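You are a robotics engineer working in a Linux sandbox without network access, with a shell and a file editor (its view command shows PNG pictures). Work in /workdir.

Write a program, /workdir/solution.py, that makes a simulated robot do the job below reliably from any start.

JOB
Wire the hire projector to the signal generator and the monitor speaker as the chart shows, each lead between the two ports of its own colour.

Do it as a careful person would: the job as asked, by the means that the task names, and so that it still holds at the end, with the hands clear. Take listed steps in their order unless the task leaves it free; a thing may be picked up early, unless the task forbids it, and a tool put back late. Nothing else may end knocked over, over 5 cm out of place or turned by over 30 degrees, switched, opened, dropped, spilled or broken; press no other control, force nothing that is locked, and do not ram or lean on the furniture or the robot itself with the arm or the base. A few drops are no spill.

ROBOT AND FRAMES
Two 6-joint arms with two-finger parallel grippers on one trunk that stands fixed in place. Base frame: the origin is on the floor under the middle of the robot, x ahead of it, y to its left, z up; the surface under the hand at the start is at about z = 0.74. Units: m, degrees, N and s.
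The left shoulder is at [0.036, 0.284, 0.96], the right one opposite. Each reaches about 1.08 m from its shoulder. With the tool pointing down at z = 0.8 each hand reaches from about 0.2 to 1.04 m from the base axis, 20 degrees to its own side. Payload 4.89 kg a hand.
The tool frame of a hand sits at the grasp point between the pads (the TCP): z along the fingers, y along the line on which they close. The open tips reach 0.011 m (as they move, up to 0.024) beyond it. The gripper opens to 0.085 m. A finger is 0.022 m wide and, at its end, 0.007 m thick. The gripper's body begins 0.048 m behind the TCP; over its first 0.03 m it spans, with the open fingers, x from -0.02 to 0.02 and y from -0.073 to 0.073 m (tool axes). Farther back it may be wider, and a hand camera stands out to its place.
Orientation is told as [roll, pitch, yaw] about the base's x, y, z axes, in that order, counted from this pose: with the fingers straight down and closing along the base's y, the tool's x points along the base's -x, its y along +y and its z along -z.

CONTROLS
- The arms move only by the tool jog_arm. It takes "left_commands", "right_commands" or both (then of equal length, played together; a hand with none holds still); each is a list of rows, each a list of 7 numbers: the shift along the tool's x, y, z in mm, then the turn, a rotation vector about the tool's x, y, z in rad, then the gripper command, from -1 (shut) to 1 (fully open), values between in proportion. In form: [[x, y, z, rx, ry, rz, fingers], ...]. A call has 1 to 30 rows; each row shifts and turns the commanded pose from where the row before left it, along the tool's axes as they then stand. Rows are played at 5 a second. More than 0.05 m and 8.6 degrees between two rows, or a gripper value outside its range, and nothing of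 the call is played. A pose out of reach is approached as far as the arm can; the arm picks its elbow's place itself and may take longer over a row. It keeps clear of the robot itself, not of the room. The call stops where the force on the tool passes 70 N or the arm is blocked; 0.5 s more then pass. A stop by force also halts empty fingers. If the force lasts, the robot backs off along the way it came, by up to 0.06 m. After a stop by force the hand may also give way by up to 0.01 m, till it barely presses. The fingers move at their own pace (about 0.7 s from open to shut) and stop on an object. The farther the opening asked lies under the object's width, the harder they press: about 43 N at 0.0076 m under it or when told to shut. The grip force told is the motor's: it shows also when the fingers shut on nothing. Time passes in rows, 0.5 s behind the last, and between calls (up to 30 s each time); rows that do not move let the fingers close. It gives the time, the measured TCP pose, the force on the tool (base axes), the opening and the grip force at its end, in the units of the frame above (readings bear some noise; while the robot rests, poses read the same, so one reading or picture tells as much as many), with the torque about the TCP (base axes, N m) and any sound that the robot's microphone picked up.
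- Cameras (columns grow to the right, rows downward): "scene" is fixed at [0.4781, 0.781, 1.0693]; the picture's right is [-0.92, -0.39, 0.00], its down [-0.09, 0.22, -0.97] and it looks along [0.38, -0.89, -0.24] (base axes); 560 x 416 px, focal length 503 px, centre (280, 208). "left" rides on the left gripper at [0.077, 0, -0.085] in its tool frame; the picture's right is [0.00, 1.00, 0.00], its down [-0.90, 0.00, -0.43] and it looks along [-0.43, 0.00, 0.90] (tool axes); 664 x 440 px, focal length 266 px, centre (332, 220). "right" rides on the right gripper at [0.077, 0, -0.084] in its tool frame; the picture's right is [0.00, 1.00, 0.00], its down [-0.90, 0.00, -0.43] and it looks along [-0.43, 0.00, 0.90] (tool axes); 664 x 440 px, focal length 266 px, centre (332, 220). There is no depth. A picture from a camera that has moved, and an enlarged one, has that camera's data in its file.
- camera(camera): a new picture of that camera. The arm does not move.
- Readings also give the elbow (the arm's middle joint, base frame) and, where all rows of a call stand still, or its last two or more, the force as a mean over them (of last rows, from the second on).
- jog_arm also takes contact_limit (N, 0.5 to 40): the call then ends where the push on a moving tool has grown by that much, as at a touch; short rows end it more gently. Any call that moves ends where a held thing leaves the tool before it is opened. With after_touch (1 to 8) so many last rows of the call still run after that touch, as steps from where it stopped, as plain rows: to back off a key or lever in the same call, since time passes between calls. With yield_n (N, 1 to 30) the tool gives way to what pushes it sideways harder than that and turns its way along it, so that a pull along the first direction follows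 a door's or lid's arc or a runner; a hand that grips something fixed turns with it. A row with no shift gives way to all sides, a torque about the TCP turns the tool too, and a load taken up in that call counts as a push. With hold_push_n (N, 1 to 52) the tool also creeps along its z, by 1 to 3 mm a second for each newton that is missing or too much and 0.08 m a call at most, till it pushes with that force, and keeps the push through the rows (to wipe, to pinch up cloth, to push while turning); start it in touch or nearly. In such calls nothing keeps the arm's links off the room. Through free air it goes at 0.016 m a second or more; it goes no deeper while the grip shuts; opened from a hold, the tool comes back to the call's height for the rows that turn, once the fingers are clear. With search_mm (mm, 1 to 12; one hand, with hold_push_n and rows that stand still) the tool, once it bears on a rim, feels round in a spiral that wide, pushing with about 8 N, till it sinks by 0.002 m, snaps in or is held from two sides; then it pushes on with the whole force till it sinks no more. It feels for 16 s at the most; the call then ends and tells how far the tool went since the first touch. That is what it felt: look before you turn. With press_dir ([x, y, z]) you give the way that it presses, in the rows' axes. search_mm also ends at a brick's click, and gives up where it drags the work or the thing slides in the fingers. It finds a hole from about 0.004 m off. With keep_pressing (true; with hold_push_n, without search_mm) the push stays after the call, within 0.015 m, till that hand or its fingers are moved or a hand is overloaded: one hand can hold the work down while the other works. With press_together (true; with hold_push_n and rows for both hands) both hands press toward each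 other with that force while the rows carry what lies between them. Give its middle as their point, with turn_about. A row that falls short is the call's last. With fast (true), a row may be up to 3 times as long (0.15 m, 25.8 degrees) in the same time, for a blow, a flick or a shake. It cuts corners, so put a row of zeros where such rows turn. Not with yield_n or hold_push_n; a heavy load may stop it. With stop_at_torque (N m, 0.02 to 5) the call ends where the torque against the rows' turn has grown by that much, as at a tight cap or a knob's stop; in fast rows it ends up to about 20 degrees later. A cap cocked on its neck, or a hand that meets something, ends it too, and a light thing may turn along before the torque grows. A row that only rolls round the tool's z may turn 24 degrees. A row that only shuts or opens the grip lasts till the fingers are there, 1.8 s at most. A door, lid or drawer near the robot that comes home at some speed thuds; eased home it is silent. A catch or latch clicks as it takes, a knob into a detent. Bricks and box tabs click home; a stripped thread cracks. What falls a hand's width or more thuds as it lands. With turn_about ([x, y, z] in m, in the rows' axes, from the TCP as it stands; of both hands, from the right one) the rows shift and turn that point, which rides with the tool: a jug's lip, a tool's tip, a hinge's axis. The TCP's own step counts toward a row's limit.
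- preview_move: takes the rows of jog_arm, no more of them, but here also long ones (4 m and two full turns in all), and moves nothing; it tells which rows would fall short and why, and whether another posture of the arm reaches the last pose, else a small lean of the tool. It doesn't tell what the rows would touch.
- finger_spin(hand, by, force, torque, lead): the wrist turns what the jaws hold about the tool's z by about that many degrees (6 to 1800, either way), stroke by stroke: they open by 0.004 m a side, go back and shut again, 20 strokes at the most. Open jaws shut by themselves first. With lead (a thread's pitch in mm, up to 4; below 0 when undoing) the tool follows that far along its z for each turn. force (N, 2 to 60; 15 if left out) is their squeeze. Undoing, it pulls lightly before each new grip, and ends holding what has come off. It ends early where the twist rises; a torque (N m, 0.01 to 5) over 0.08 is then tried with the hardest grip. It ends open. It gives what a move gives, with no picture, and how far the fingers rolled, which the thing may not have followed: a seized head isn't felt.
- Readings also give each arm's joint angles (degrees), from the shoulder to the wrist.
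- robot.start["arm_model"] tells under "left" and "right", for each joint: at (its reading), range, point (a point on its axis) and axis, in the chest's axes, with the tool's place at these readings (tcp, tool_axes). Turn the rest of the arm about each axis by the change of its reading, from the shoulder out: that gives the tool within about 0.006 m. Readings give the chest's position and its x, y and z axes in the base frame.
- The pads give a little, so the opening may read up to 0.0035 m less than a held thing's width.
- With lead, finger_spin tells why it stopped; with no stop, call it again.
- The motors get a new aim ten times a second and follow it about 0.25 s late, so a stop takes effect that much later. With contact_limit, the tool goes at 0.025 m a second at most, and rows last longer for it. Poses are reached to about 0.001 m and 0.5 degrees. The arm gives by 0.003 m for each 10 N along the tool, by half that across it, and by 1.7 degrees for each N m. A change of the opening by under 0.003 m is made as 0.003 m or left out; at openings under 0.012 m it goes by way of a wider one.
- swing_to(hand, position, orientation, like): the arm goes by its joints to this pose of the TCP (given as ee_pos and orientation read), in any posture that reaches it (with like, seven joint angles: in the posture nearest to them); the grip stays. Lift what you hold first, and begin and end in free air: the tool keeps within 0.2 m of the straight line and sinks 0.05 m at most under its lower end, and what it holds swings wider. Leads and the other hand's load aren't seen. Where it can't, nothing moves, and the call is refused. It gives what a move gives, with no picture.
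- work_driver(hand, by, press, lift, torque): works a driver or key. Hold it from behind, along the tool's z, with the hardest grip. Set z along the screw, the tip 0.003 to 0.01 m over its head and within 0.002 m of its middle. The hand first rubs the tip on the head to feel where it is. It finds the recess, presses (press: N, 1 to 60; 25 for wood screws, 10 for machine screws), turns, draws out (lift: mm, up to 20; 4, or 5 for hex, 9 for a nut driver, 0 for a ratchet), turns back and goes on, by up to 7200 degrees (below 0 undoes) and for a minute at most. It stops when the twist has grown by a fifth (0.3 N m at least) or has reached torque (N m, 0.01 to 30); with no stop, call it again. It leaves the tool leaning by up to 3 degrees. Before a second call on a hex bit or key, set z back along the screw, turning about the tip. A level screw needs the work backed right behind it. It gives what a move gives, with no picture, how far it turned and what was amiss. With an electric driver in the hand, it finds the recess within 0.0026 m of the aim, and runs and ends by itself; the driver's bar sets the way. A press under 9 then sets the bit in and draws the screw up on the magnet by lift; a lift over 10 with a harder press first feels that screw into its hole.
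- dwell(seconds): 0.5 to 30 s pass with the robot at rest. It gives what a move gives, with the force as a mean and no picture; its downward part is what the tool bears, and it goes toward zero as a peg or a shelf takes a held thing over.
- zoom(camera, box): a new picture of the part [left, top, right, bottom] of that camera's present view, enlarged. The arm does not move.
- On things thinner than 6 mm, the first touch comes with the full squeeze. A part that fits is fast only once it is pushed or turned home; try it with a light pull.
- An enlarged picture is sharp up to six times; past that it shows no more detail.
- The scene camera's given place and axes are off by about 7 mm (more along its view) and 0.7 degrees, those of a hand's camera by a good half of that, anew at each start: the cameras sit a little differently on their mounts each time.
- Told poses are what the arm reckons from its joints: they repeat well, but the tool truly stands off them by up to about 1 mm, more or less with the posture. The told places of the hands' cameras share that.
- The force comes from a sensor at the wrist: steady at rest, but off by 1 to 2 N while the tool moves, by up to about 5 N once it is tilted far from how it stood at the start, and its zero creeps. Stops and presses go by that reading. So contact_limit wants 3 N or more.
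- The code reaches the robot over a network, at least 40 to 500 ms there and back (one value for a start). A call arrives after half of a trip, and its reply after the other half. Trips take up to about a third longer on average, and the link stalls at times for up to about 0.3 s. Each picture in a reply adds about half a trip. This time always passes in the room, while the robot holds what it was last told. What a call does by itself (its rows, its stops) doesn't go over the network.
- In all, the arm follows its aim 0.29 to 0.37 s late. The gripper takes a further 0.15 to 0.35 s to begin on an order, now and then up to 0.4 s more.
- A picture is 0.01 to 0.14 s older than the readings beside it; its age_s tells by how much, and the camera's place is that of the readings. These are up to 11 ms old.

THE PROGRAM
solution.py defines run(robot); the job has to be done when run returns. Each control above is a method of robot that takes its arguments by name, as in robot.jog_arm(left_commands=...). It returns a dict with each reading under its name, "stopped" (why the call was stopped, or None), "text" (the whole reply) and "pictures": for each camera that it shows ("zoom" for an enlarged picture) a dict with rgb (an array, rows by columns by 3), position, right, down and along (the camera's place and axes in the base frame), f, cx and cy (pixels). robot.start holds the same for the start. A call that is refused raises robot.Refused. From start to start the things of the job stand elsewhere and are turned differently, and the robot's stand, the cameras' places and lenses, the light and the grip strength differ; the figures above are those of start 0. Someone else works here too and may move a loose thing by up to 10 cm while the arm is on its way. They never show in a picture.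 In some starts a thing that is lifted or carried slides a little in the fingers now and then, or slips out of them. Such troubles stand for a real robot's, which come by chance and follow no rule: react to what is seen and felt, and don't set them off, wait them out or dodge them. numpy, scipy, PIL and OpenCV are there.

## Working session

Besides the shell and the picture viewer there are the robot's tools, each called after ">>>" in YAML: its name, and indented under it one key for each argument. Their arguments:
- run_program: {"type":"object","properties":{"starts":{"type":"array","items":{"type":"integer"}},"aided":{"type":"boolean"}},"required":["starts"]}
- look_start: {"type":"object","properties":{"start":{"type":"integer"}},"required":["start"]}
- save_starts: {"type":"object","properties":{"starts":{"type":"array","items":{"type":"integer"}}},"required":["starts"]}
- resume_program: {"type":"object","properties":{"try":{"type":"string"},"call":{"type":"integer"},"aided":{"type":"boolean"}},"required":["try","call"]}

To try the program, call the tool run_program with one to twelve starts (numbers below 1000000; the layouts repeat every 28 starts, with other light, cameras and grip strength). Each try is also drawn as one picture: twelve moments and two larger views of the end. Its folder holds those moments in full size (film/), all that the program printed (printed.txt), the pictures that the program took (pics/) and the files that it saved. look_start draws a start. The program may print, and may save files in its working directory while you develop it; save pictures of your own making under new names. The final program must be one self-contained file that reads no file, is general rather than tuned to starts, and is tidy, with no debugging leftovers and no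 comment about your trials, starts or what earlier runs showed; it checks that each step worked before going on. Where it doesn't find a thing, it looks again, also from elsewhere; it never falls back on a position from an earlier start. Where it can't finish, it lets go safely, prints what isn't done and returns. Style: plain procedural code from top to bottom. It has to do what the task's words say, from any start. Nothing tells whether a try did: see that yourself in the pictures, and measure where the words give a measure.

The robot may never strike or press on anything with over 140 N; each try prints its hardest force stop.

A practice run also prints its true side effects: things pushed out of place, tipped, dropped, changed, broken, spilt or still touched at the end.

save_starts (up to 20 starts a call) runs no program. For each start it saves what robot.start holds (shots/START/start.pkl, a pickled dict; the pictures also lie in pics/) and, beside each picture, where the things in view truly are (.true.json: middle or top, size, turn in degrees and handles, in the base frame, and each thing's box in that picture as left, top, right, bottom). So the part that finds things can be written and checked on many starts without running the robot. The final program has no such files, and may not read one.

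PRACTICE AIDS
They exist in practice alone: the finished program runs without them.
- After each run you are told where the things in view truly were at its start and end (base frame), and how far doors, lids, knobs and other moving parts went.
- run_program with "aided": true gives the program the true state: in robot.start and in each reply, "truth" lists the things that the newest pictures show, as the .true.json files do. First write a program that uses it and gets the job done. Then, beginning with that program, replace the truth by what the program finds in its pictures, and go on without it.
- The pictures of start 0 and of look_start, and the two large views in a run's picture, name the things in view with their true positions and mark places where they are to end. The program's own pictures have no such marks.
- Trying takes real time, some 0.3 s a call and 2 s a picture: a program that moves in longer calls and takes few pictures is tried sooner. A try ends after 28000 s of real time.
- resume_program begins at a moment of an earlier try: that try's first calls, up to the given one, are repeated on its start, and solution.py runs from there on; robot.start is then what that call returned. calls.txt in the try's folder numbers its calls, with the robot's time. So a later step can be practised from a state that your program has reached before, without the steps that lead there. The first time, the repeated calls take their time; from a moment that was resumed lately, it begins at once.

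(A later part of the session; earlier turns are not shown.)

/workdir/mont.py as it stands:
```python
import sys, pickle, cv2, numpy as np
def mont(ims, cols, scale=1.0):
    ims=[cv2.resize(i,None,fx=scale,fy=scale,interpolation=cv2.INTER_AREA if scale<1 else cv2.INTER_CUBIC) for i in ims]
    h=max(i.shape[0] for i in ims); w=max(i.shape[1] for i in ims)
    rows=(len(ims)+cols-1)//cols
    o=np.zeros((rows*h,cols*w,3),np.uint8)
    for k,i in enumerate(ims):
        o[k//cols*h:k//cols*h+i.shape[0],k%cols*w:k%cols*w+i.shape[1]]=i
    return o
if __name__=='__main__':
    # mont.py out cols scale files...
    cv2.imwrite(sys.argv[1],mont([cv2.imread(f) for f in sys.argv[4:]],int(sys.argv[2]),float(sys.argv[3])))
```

View /workdir/v/a.png

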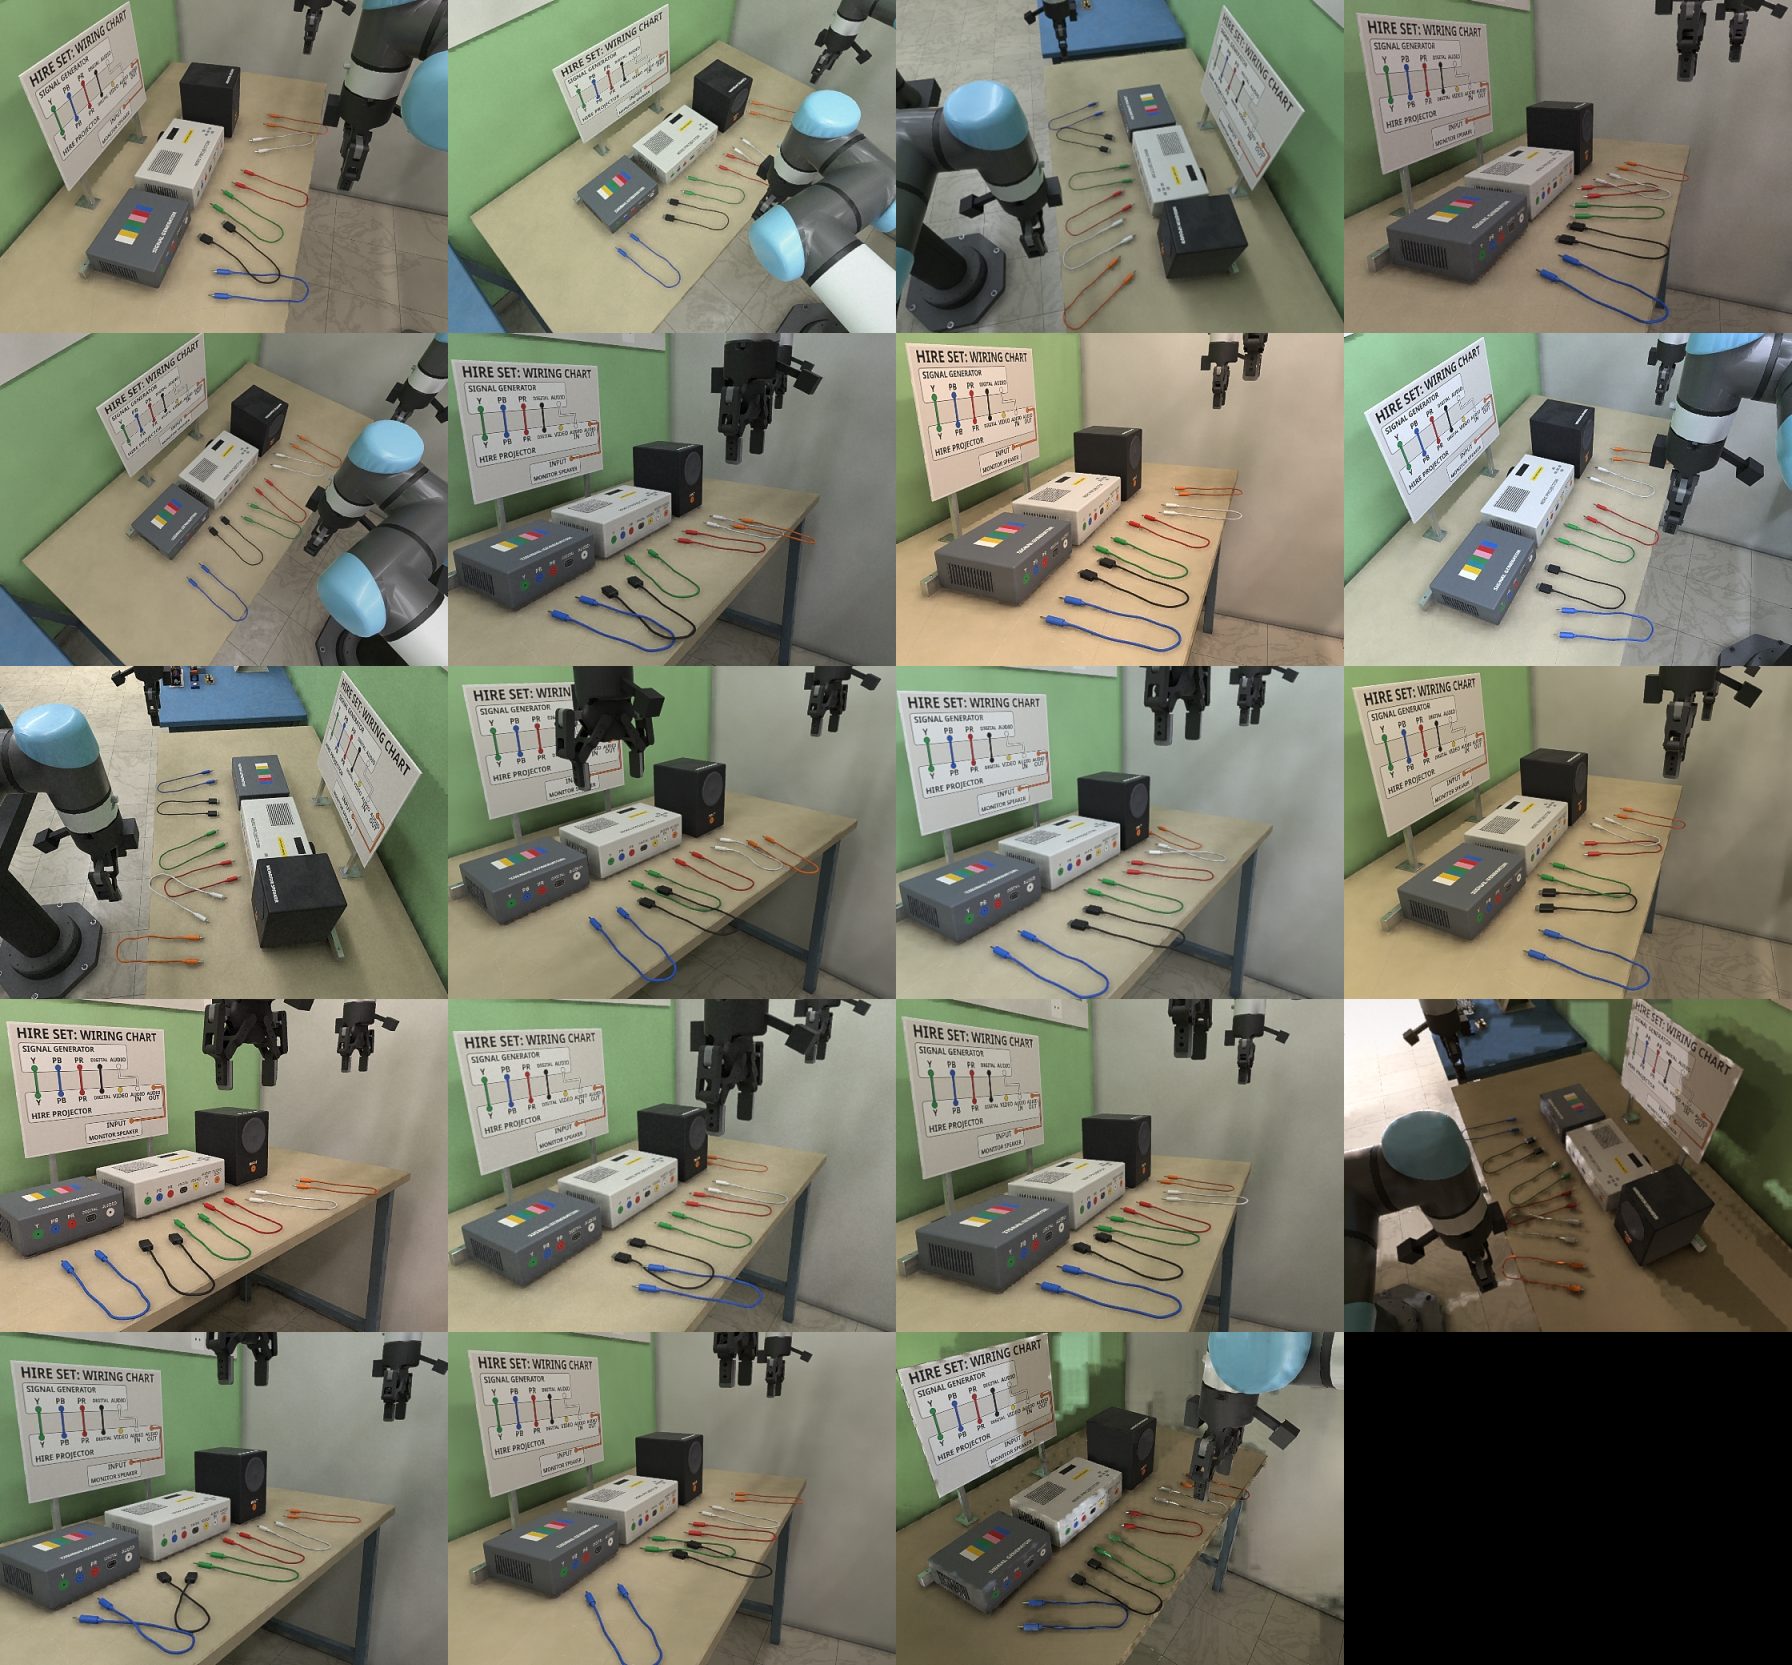

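```bash
cd /workdir; cat > base.py <<'E'
import time, pickle
import numpy as np
import cv2
from scipy.spatial.transform import Rotation as Rot

R0 = np.diag([-1.0, 1.0, -1.0])
S = {}

def rot_of(rpy):
    return Rot.from_euler('xyz', rpy, degrees=True).as_matrix() @ R0

def pose(hand):
    return np.array(S['r'][hand + '_ee_pos'], float), rot_of(S['r'][hand + '_orientation'])

def rows_to(p, R, q, Q, grip, step=0.045, turn=8.0):
    w = Rot.from_matrix(R.T @ Q).as_rotvec()
    n = int(max(1, np.ceil(np.linalg.norm(q - p) / step), np.ceil(np.degrees(np.linalg.norm(w)) / turn)))
    rows = []
    for k in range(n):
        Rk = R @ Rot.from_rotvec(w * k / n).as_matrix()
        rows.append([float(v) for v in list(Rk.T @ (q - p) / n * 1000) + list(w / n) + [grip]])
    return rows

def goto(robot, hand, q, rpy, grip, step=0.045, **kw):
    p, R = pose(hand)
    rows = rows_to(p, R, np.array(q, float), rot_of(rpy), grip, step)
    t = time.time()
    for k in range(0, len(rows), 30):
        S['r'] = robot.jog_arm(**{hand + '_commands': rows[k:k + 30]}, **kw)
    r = S['r']
    print('goto', hand, np.round(q, 4), rpy, '->', r[hand + '_ee_pos'], r[hand + '_orientation'], 'F', r[hand + '_force'], 'gap', r[hand + '_finger_gap'], r['stopped'], list(r['pictures']), 't', r['time_s'], 'real %.1f' % (time.time() - t))
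    return r
E
cat base.py > solution.py; cat >> solution.py <<'E'

def run(robot):
    S['r'] = robot.start
    r = goto(robot, 'left', [0.74, 0.12, 0.86], [0, -25, 0], 1)
    print(r['text'])
    print(r.keys())
    t = time.time(); c = robot.camera(camera='left'); print(time.time() - t, c['text'], c.keys())
    t = time.time(); z = robot.zoom(camera='left', box=[232, 120, 432, 260]); print(time.time() - t, z['text'], z.keys(), {k: (v if k != 'rgb' else v.shape) for k, v in z['pictures']['zoom'].items()})
    r = goto(robot, 'left', [0.76, -0.1, 0.83], [0, -35, 0], 1)
    z = robot.zoom(camera='left', box=[232, 120, 432, 260])
    r = goto(robot, 'left', [0.80, 0.17, 0.84], [0, 0, 0], 1)
    z = robot.zoom(camera='left', box=[232, 120, 432, 260])
    r = goto(robot, 'right', [0.76, -0.35, 0.83], [0, -35, 0], 1)
    z = robot.zoom(camera='right', box=[232, 120, 432, 260])
    r = robot.swing_to(hand='left', position=[0.7, 0.2, 0.95], orientation=[0, -10, 0])
    print(r['text'])
E
```

```text
(no output)
```

>>> run_program:
  starts: [1]

```text
start 1: the program ran to its end; ended at 11 s after 10 calls; force stops 0; side effects: none; picture: runs/003_start1/film.png
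truly, at the start (base frame, m): green lead middle [0.714, 0.051, 0.743]; green plug middle [0.833, 0.037, 0.746], turned -111.0 degrees; green plug middle [0.812, -0.019, 0.746], turned -111.0 degrees; blue lead middle [0.649, 0.305, 0.743]; blue plug middle [0.768, 0.291, 0.746], turned -111.0 degrees; blue plug middle [0.747, 0.235, 0.746], turned -111.0 degrees; red lead middle [0.684, -0.092, 0.743]; red plug middle [0.803, -0.107, 0.746], turned -112.0 degrees; red plug middle [0.781, -0.163, 0.746], turned -112.0 degrees; black lead middle [0.696, 0.19, 0.743]; black plug middle [0.814, 0.197, 0.746], turned -101.0 degrees; black plug middle [0.802, 0.138, 0.746], turned -101.0 degrees; white lead middle [0.705, -0.281, 0.744]; white plug middle [0.819, -0.249, 0.746], turned -92.0 degrees; white plug middle [0.817, -0.309, 0.746], turned -92.0 degrees; orange lead middle [0.631, -0.282, 0.743]
truly, at the end (base frame, m): green lead middle [0.714, 0.051, 0.743]; green plug middle [0.833, 0.037, 0.746], turned -111.0 degrees; green plug middle [0.812, -0.019, 0.746], turned -111.0 degrees; blue lead middle [0.649, 0.305, 0.743]; blue plug middle [0.768, 0.291, 0.746], turned -111.0 degrees; blue plug middle [0.747, 0.235, 0.746], turned -111.0 degrees; red lead middle [0.684, -0.092, 0.743]; red plug middle [0.803, -0.107, 0.746], turned -112.0 degrees; red plug middle [0.781, -0.163, 0.746], turned -112.0 degrees; black lead middle [0.696, 0.19, 0.743]; black plug middle [0.814, 0.197, 0.746], turned -101.0 degrees; black plug middle [0.802, 0.138, 0.746], turned -101.0 degrees; white lead middle [0.705, -0.281, 0.744]; white plug middle [0.819, -0.249, 0.746], turned -92.0 degrees; white plug middle [0.817, -0.309, 0.746], turned -92.0 degrees; orange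 lead middle [0.631, -0.282, 0.743]

right_orientation: [0.1, 0.0, -0.1]
right_force: [-0.1, 0.1, -0.8]
right_wrist_torque: [0.0, -0.02, 0.0]
right_finger_gap: 0.0852
right_gripper_force: 0.2
right_joint angles: [8.2, -1.4, 0.0, 95.5, 94.1, 89.9, 8.3]
right_elbow: [0.0491, -0.4151, 1.3852]
left joints allow a turn about the tool's z of: [190.0, -160.0]
chest position: [-0.0001, -0.0001, 0.9599]
chest axes: [[1.0, -0.0001, 0.0], [0.0001, 1.0, 0.0], [0.0, 0.0, 1.0]]
dict_keys(['stopped', 'text', 'time_s', 'left_ee_pos', 'left_orientation', 'left_force', 'left_wrist_torque', 'left_finger_gap', 'left_gripper_force', 'left_joint angles', 'left_elbow', 'right_ee_pos', 'right_orientation', 'right_force', 'right_wrist_torque', 'right_finger_gap', 'right_gripper_force', 'right_joint angles', 'right_elbow', "left joints allow a turn about the tool's z of", 'chest position', 'chest axes', 'pictures'])
0.7687733173370361 taken dict_keys(['stopped', 'text', 'taken', 'pictures'])
0.46877574920654297 3.14 times; it has an f, cx and cy of its own dict_keys(['stopped', 'text', '3.14 times; it has an f, cx and cy of its own', 'pictures']) {'position': array([0.6337, 0.1186, 0.9045]), 'right': array([-5.2e-03,  1.0e+00,  8.0e-04]), 'down': array([0.6365, 0.0027, 0.7713]), 'along': array([ 0.7712,  0.0044, -0.6365]), 'f': 835.2, 'cx': 332.0, 'cy': 314.3, 'age_s': 0.048, 'rgb': (440, 664, 3)}
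goto left [ 0.76 -0.1   0.83] [0, -35, 0] -> [0.7602, -0.0993, 0.8298] [-0.1, -35.0, -0.3] F [-0.1, -1.5, -0.3] gap 0.0852 None [] t 5.2 real 2.6
goto left [0.8  0.17 0.84] [0, 0, 0] -> [0.7994, 0.1708, 0.8408] [0.1, -0.1, 0.4] F [0.4, -0.5, -0.4] gap 0.0852 None [] t 7.4 real 2.0
goto right [ 0.76 -0.35  0.83] [0, -35, 0] -> [0.7593, -0.3503, 0.8302] [0.1, -34.7, 0.0] F [1.5, 0.5, -0.3] gap 0.0852 None [] t 10.0 real 2.4
time_s: 11.4
left_ee_pos: [0.7006, 0.2011, 0.9504]
left_orientation: [-0.3, -10.2, 0.0]
left_force: [1.1, -0.6, -0.2]
left_wrist_torque: [0.13, 0.14, 0.04]
left_finger_gap: 0.0852
left_gripper_force: 0.1
left_joint angles: [7.9, 24.1, 0.0, 92.7, 126.9, 91.1, 7.8]
left_elbow: [0.2309, 0.389, 1.3481]
right_ee_pos: [0.7593, -0.3502, 0.8295]
right_orientation: [0.0, -34.8, 0.0]
right_force: [1.8, 0.7, -0.3]
right_wrist_torque: [-0.01, 0.17, -0.01]
right_finger_gap: 0.0852
right_gripper_force: 0.1
right_joint angles: [-6.6, 36.7, 0.0, 110.4, 181.7, 86.2, -5.4]
right_elbow: [0.3129, -0.4421, 1.3009]
chest position: [-0.0002, -0.0001, 0.9599]
chest axes: [[1.0, 0.0002, 0.0], [-0.0002, 1.0, 0.0], [0.0, 0.0, 1.0]]
```

```bash
cd /workdir; ls -R runs/003_start1; cat runs/003_start1/calls.txt | cut -c1-300; head -30 runs/003_start1/printed.txt; python3 mont.py v/a.png 2 1.3 runs/003_start1/pics/*_{left,zoom}*.png
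```

```text
runs/003_start1:
calls.txt
film
film.png
pics
printed.txt
solution.py

runs/003_start1/film:
00_0s.png
01_0s.png
02_5s.png
03_5s.png
04_5s.png
05_5s.png
06_11s.png
07_11s.png
08_11s.png
09_11s.png
10_11s.png
11_11s.png

runs/003_start1/pics:
000_left.json
000_left.png
000_right.json
000_right.png
000_scene.json
000_scene.png
002_left.json
002_left.png
003_zoom.json
003_zoom.png
006_zoom.json
006_zoom.png
008_zoom.json
008_zoom.png
010_zoom.json
010_zoom.png
1 2.5 s jog_arm
2 2.5 s camera
3 2.6 s zoom
4 5.2 s jog_arm
5 5.2 s zoom
6 7.4 s jog_arm
7 7.5 s zoom
8 10.0 s jog_arm
9 10.0 s zoom
10 11.4 s swing_to
goto left [0.74 0.12 0.86] [0, -25, 0] -> [0.7393, 0.1201, 0.8601] [0.0, -24.9, 0.2] F [0.3, -1.0, 0.7] gap 0.0852 None [] t 2.5 real 2.5
time_s: 2.5
left_ee_pos: [0.7393, 0.1201, 0.8601]
left_orientation: [0.0, -24.9, 0.2]
left_force: [0.3, -1.0, 0.7]
left_wrist_torque: [0.12, 0.1, 0.07]
left_finger_gap: 0.0852
left_gripper_force: 0.0
left_joint angles: [15.6, 36.7, 0.0, 95.2, 156.0, 96.6, 14.4]
left_elbow: [0.303, 0.345, 1.3011]
right_ee_pos: [0.5162, -0.2185, 1.1146]
right_orientation: [0.1, 0.0, -0.1]
right_force: [-0.1, 0.1, -0.8]
right_wrist_torque: [0.0, -0.02, 0.0]
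right_finger_gap: 0.0852
right_gripper_force: 0.2
right_joint angles: [8.2, -1.4, 0.0, 95.5, 94.1, 89.9, 8.3]
right_elbow: [0.0491, -0.4151, 1.3852]
left joints allow a turn about the tool's z of: [190.0, -160.0]
chest position: [-0.0001, -0.0001, 0.9599]
chest axes: [[1.0, -0.0001, 0.0], [0.0001, 1.0, 0.0], [0.0, 0.0, 1.0]]
dict_keys(['stopped', 'text', 'time_s', 'left_ee_pos', 'left_orientation', 'left_force', 'left_wrist_torque', 'left_finger_gap', 'left_gripper_force', 'left_joint angles', 'left_elbow', 'right_ee_pos', 'right_orientation', 'right_force', 'right_wrist_torque', 'right_finger_gap', 'right_gripper_force', 'right_joint angles', 'right_elbow', "left joints allow a turn about the tool's z of", 'chest position', 'chest axes', 'pictures'])
0.7687733173370361 taken dict_keys(['stopped', 'text', 'taken', 'pictures'])
0.46877574920654297 3.14 times; it has an f, cx and cy of its own dict_keys(['stopped', 'text', '3.14 times; it has an f, cx and cy of its own', 'pictures']) {'position': array([0.6337, 0.1186, 0.9045]), 'right': array([-5.2e-03,  1.0e+00,  8.0e-04]), 'down': array([0.6365, 0.0027, 0.7713]), 'along': array([ 0.7712,  0.0044, -0.6365]), 'f': 835.2, 'cx': 332.0, 'cy': 314.3, 'age_s': 0.048, 'rgb': (440, 664, 3)}
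goto left [ 0.76 -0.1   0.83] [0, -35, 0] -> [0.7602, -0.0993, 0.8298] [-0.1, -35.0, -0.3] F [-0.1, -1.5, -0.3] gap 0.0852 None [] t 5.2 real 2.6
goto left [0.8  0.17 0.84] [0, 0, 0] -> [0.7994, 0.1708, 0.8408] [0.1, -0.1, 0.4] F [0.4, -0.5, -0.4] gap 0.0852 None [] t 7.4 real 2.0
goto right [ 0.76 -0.35  0.83] [0, -35, 0] -> [0.7593, -0.3503, 0.8302] [0.1, -34.7, 0.0] F [1.5, 0.5, -0.3] gap 0.0852 None [] t 10.0 real 2.4
time_s: 11.4
left_ee_pos: [0.7006, 0.2011, 0.9504]
left_orientation: [-0.3, -10.2, 0.0]
```

View /workdir/v/a.png

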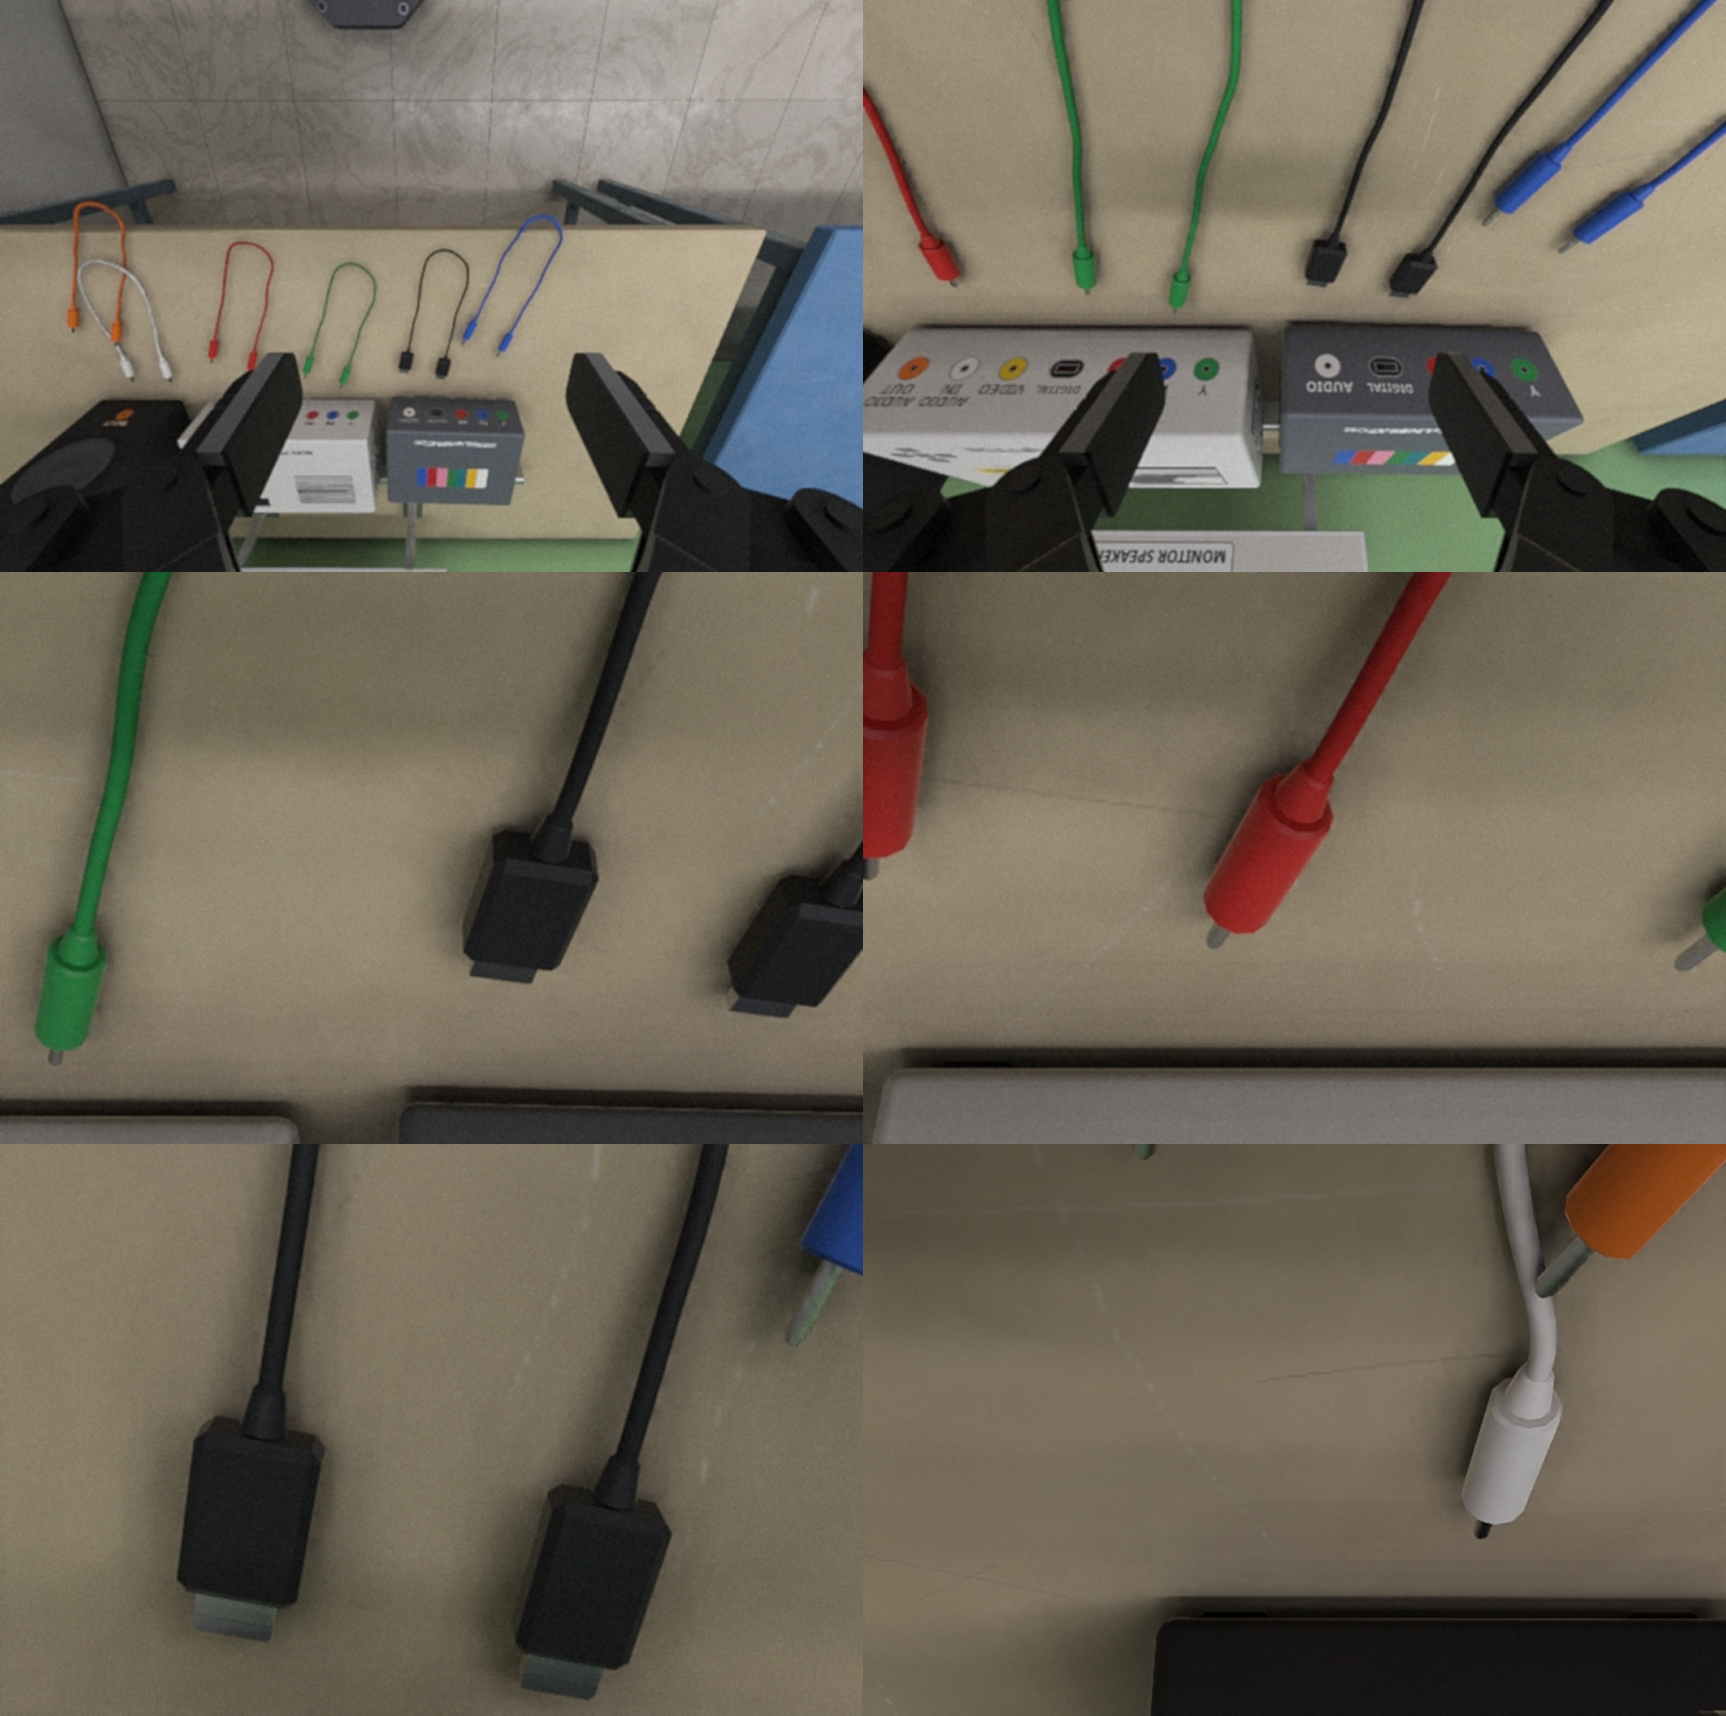

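```bash
cd /workdir; cat >> base.py <<'E'

CAM = np.array([0.077, 0.0, -0.085])
CAM_AXES = np.array([[0, 1, 0], [-0.9026, 0, -0.4306], [-0.4306, 0, 0.9026]])

def zoom_at(robot, hand, x, times):
    p, R = pose(hand)
    v = CAM_AXES @ (R.T @ (np.array(x) - p) - CAM)
    u, w = 332 + 265.7 * v[0] / v[2], 220 + 265.7 * v[1] / v[2]
    a, b = 332 / times, 220 / times
    u = min(max(u, a), 664 - a); w = min(max(w, b), 440 - b)
    return robot.zoom(camera=hand, box=[int(round(u - a)), int(round(w - b)), int(round(u + a)), int(round(w + b))])['pictures']['zoom']
E
cat base.py > solution.py; cat >> solution.py <<'E'

def run(robot):
    S['r'] = robot.start
    for y in [0.22, 0.12, 0.0, -0.1]:
        goto(robot, 'left', [0.80, y, 0.84], [0, -25, 0], 1)
        zoom_at(robot, 'left', [0.9, y, 0.775], 2.5)
    goto(robot, 'left', [0.84, -0.03, 0.80], [0, -25, 0], 1)
    zoom_at(robot, 'left', [0.9, -0.03, 0.775], 6)
    goto(robot, 'left', [0.84, 0.15, 0.80], [0, -25, 0], 1)
    zoom_at(robot, 'left', [0.9, 0.15, 0.775], 6)
    goto(robot, 'left', [0.76, 0.2, 0.9], [0, 0, 0], 1)
    goto(robot, 'left', [0.80, 0.2, 0.9], [0, 0, 120], 1)
    zoom_at(robot, 'left', [0.83, 0.195, 0.746], 6)
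    goto(robot, 'left', [0.78, 0.2, 0.85], [0, -10, 150], 1)
    zoom_at(robot, 'left', [0.83, 0.195, 0.746], 6)
    robot.camera(camera='scene')
    for y in [-0.2, -0.3]:
        goto(robot, 'right', [0.80, y, 0.84], [0, -25, 0], 1)
        zoom_at(robot, 'right', [0.9, y, 0.775], 2.5)
E
```

```text
(no output)
```

>>> run_program:
  starts: [1]

```text
start 1: the program ran to its end; ended at 21 s after 22 calls; force stops 0; side effects: none; picture: runs/004_start1/film.png
truly, at the start (base frame, m): green lead middle [0.714, 0.051, 0.743]; green plug middle [0.833, 0.037, 0.746], turned -111.0 degrees; green plug middle [0.812, -0.019, 0.746], turned -111.0 degrees; blue lead middle [0.649, 0.305, 0.743]; blue plug middle [0.768, 0.291, 0.746], turned -111.0 degrees; blue plug middle [0.747, 0.235, 0.746], turned -111.0 degrees; red lead middle [0.684, -0.092, 0.743]; red plug middle [0.803, -0.107, 0.746], turned -112.0 degrees; red plug middle [0.781, -0.163, 0.746], turned -112.0 degrees; black lead middle [0.696, 0.19, 0.743]; black plug middle [0.814, 0.197, 0.746], turned -101.0 degrees; black plug middle [0.802, 0.138, 0.746], turned -101.0 degrees; white lead middle [0.705, -0.281, 0.744]; white plug middle [0.819, -0.249, 0.746], turned -92.0 degrees; white plug middle [0.817, -0.309, 0.746], turned -92.0 degrees; orange lead middle [0.631, -0.282, 0.743]
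truly, at the end (base frame, m): green lead middle [0.714, 0.051, 0.743]; green plug middle [0.833, 0.037, 0.746], turned -111.0 degrees; green plug middle [0.812, -0.019, 0.746], turned -111.0 degrees; blue lead middle [0.649, 0.305, 0.743]; blue plug middle [0.768, 0.291, 0.746], turned -111.0 degrees; blue plug middle [0.747, 0.235, 0.746], turned -111.0 degrees; red lead middle [0.684, -0.092, 0.743]; red plug middle [0.803, -0.107, 0.746], turned -112.0 degrees; red plug middle [0.781, -0.163, 0.746], turned -112.0 degrees; black lead middle [0.696, 0.19, 0.743]; black plug middle [0.814, 0.197, 0.746], turned -101.0 degrees; black plug middle [0.802, 0.138, 0.746], turned -101.0 degrees; white lead middle [0.705, -0.281, 0.744]; white plug middle [0.819, -0.249, 0.746], turned -92.0 degrees; white plug middle [0.817, -0.309, 0.746], turned -92.0 degrees; orange lead middle [0.631, -0.282, 0.743]
goto left [0.8  0.22 0.84] [0, -25, 0] -> [0.7999, 0.2209, 0.8401] [0.2, -25.0, 0.0] F [-0.1, -1.1, -0.4] gap 0.0852 None [] t 2.6 real 2.6
goto left [0.8  0.12 0.84] [0, -25, 0] -> [0.7997, 0.1193, 0.8404] [0.3, -25.0, 0.1] F [0.2, -0.6, -0.1] gap 0.0852 None [] t 4.0 real 1.3
goto left [0.8  0.   0.84] [0, -25, 0] -> [0.799, 0.0003, 0.8404] [-0.5, -24.9, -0.1] F [0.5, -1.0, -0.6] gap 0.0852 None [] t 5.3 real 1.4
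goto left [ 0.8  -0.1   0.84] [0, -25, 0] -> [0.8001, -0.0999, 0.8409] [0.0, -25.2, -0.1] F [0.3, -0.8, -0.4] gap 0.0852 None [] t 6.6 real 1.3
goto left [ 0.84 -0.03  0.8 ] [0, -25, 0] -> [0.8404, -0.0301, 0.7999] [-0.1, -25.2, -0.1] F [0.5, -1.1, -0.2] gap 0.0852 None [] t 8.0 real 1.7
goto left [0.84 0.15 0.8 ] [0, -25, 0] -> [0.8394, 0.1505, 0.8001] [-0.2, -24.7, 0.4] F [0.5, -1.2, -0.2] gap 0.0852 None [] t 9.7 real 1.6
goto left [0.76 0.2  0.9 ] [0, 0, 0] -> [0.7594, 0.1992, 0.8997] [0.3, -0.2, -0.1] F [0.9, -0.3, -0.8] gap 0.0852 None [] t 11.3 real 1.1
goto left [0.8 0.2 0.9] [0, 0, 120] -> [0.8005, 0.2006, 0.8994] [0.4, 0.0, 120.1] F [0.3, -0.2, -0.3] gap 0.0852 None [] t 15.1 real 3.6
goto left [0.78 0.2  0.85] [0, -10, 150] -> [0.7804, 0.1995, 0.8503] [0.0, -10.0, 150.2] F [0.5, 0.2, 0.0] gap 0.0852 None [] t 16.7 real 1.2
goto right [ 0.8  -0.2   0.84] [0, -25, 0] -> [0.7993, -0.2, 0.8391] [-0.2, -24.7, 0.2] F [1.6, -0.7, -0.4] gap 0.0852 None [] t 19.3 real 2.5
goto right [ 0.8  -0.3   0.84] [0, -25, 0] -> [0.7997, -0.3004, 0.8405] [0.3, -25.4, 0.0] F [1.3, 0.3, -0.6] gap 0.0852 None [] t 20.6 real 1.2
```

```bash
cd /workdir; ls runs/004_start1/pics/*.png; python3 mont.py v/a.png 3 1 runs/004_start1/pics/*_zoom*.png runs/004_start1/pics/0[1-9]*scene.png
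```

```text
runs/004_start1/pics/000_left.png
runs/004_start1/pics/000_right.png
runs/004_start1/pics/000_scene.png
runs/004_start1/pics/002_zoom.png
runs/004_start1/pics/004_zoom.png
runs/004_start1/pics/007_zoom.png
runs/004_start1/pics/009_zoom.png
runs/004_start1/pics/011_zoom.png
runs/004_start1/pics/013_zoom.png
runs/004_start1/pics/017_zoom.png
runs/004_start1/pics/020_zoom.png
runs/004_start1/pics/021_scene.png
runs/004_start1/pics/023_zoom.png
runs/004_start1/pics/025_zoom.png
```

View /workdir/v/a.png

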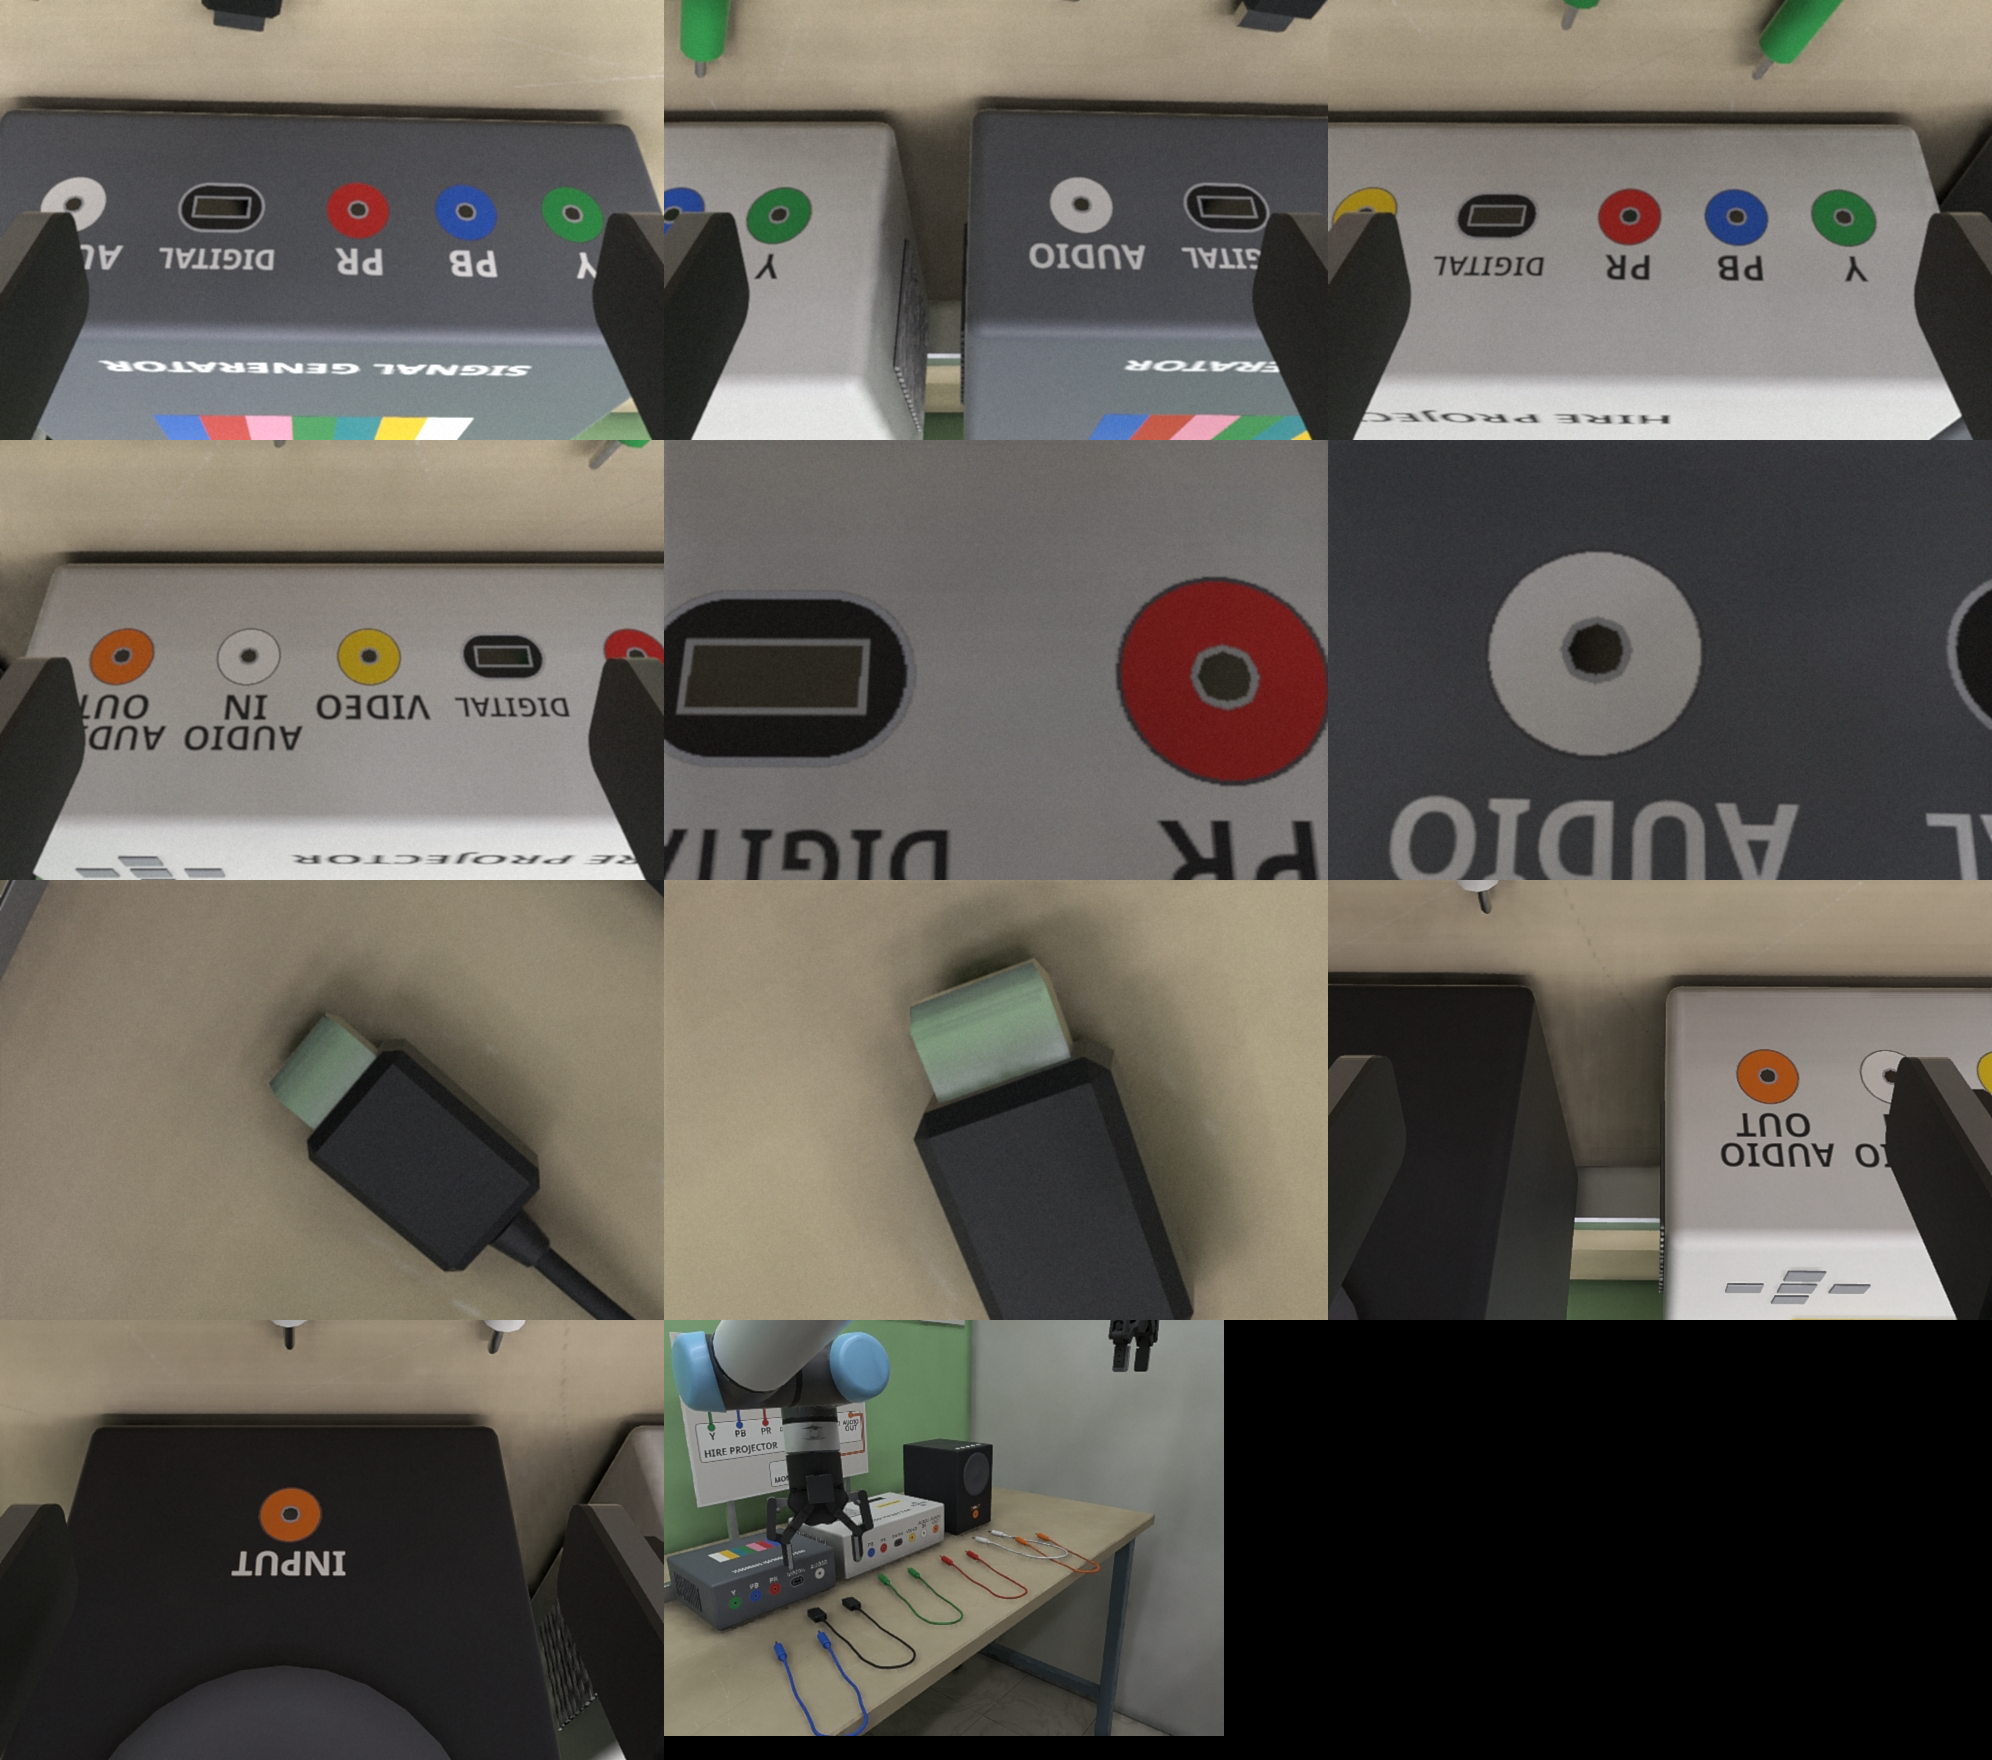

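```bash
cd /workdir; cat > tools.py <<'E'
import json, cv2, numpy as np
def load(path):
    d=json.load(open(path[:-4]+'.json')); d={k:(np.array(v) if isinstance(v,list) else v) for k,v in d.items()}
    d['rgb']=cv2.imread(path)[:,:,::-1].copy(); return d
def ray(p,u,v):
    d=p['along']+p['right']*(u-p['cx'])/p['f']+p['down']*(v-p['cy'])/p['f']; return d/np.linalg.norm(d)
def tri(obs):
    A=np.zeros((3,3));b=np.zeros(3)
    for p,u,v in obs:
        d=ray(p,u,v);M=np.eye(3)-np.outer(d,d);A+=M;b+=M@p['position']
    return np.linalg.solve(A,b)
def onplane(p,u,v,ax,val):
    d=ray(p,u,v);return p['position']+d*(val-p['position'][ax])/d[ax]
def proj(p,x):
    d=np.asarray(x)-p['position']; z=d@p['along']
    return np.stack([p['cx']+p['f']*(d@p['right'])/z,p['cy']+p['f']*(d@p['down'])/z],-1)
E
python3 - <<'E'
from tools import *
np.set_printoptions(precision=4,suppress=True)
P={k:load(f'runs/004_start1/pics/{k:03d}_zoom.png') for k in [2,4,7,9,11,13,23,25]}
print(tri([(P[2],73,204),(P[4],417,204),(P[13],268,209)]))
print(tri([(P[4],115,214),(P[7],515,217)]))
print(tri([(P[7],302,216),(P[11],561,237),(P[9],635,215)]))
print(tri([(P[9],122,216),(P[23],440,195)]))
x=0.885
for k,pts in {2:[(73,204),(221,207),(358,210),(466,212),(572,214),(0,112),(630,124),(300,330)],7:[(515,217),(408,216),(302,216),(168,215),(580,125),(300,380)],9:[(502,216),(369,216),(249,216),(122,216),(55,127)],25:[(290,194),(95,106),(495,106)]}.items():
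    for u,v in pts: print(k,u,v,onplane(P[k],u,v,0,x))
E
```

```text
[0.8658 0.1438 0.7882]
[0.8723 0.0538 0.788 ]
[ 0.8721 -0.0101  0.7881]
[ 0.8752 -0.166   0.7824]
2 73 204 [0.885  0.1353 0.7772]
2 221 207 [0.885  0.1833 0.7783]
2 358 210 [0.885  0.2276 0.7795]
2 466 212 [0.885  0.2624 0.7803]
2 572 214 [0.885  0.2964 0.781 ]
2 0 112 [0.885  0.0998 0.7397]
2 630 124 [0.885  0.3253 0.7453]
2 300 330 [0.885  0.2101 0.8179]
7 515 217 [0.885  0.0576 0.7814]
7 408 216 [0.885  0.0233 0.7812]
7 302 216 [ 0.885  -0.0109  0.7813]
7 168 215 [ 0.885  -0.0543  0.7812]
7 580 125 [0.885  0.087  0.7446]
7 300 380 [ 0.885  -0.0098  0.8315]
9 502 216 [ 0.885  -0.0464  0.7811]
9 369 216 [ 0.885  -0.0892  0.7811]
9 249 216 [ 0.885  -0.1278  0.781 ]
9 122 216 [ 0.885  -0.1686  0.781 ]
9 55 127 [ 0.885  -0.1995  0.7456]
25 290 194 [ 0.885  -0.3134  0.7729]
25 95 106 [ 0.885  -0.3853  0.7364]
25 495 106 [ 0.885  -0.2404  0.7367]
```

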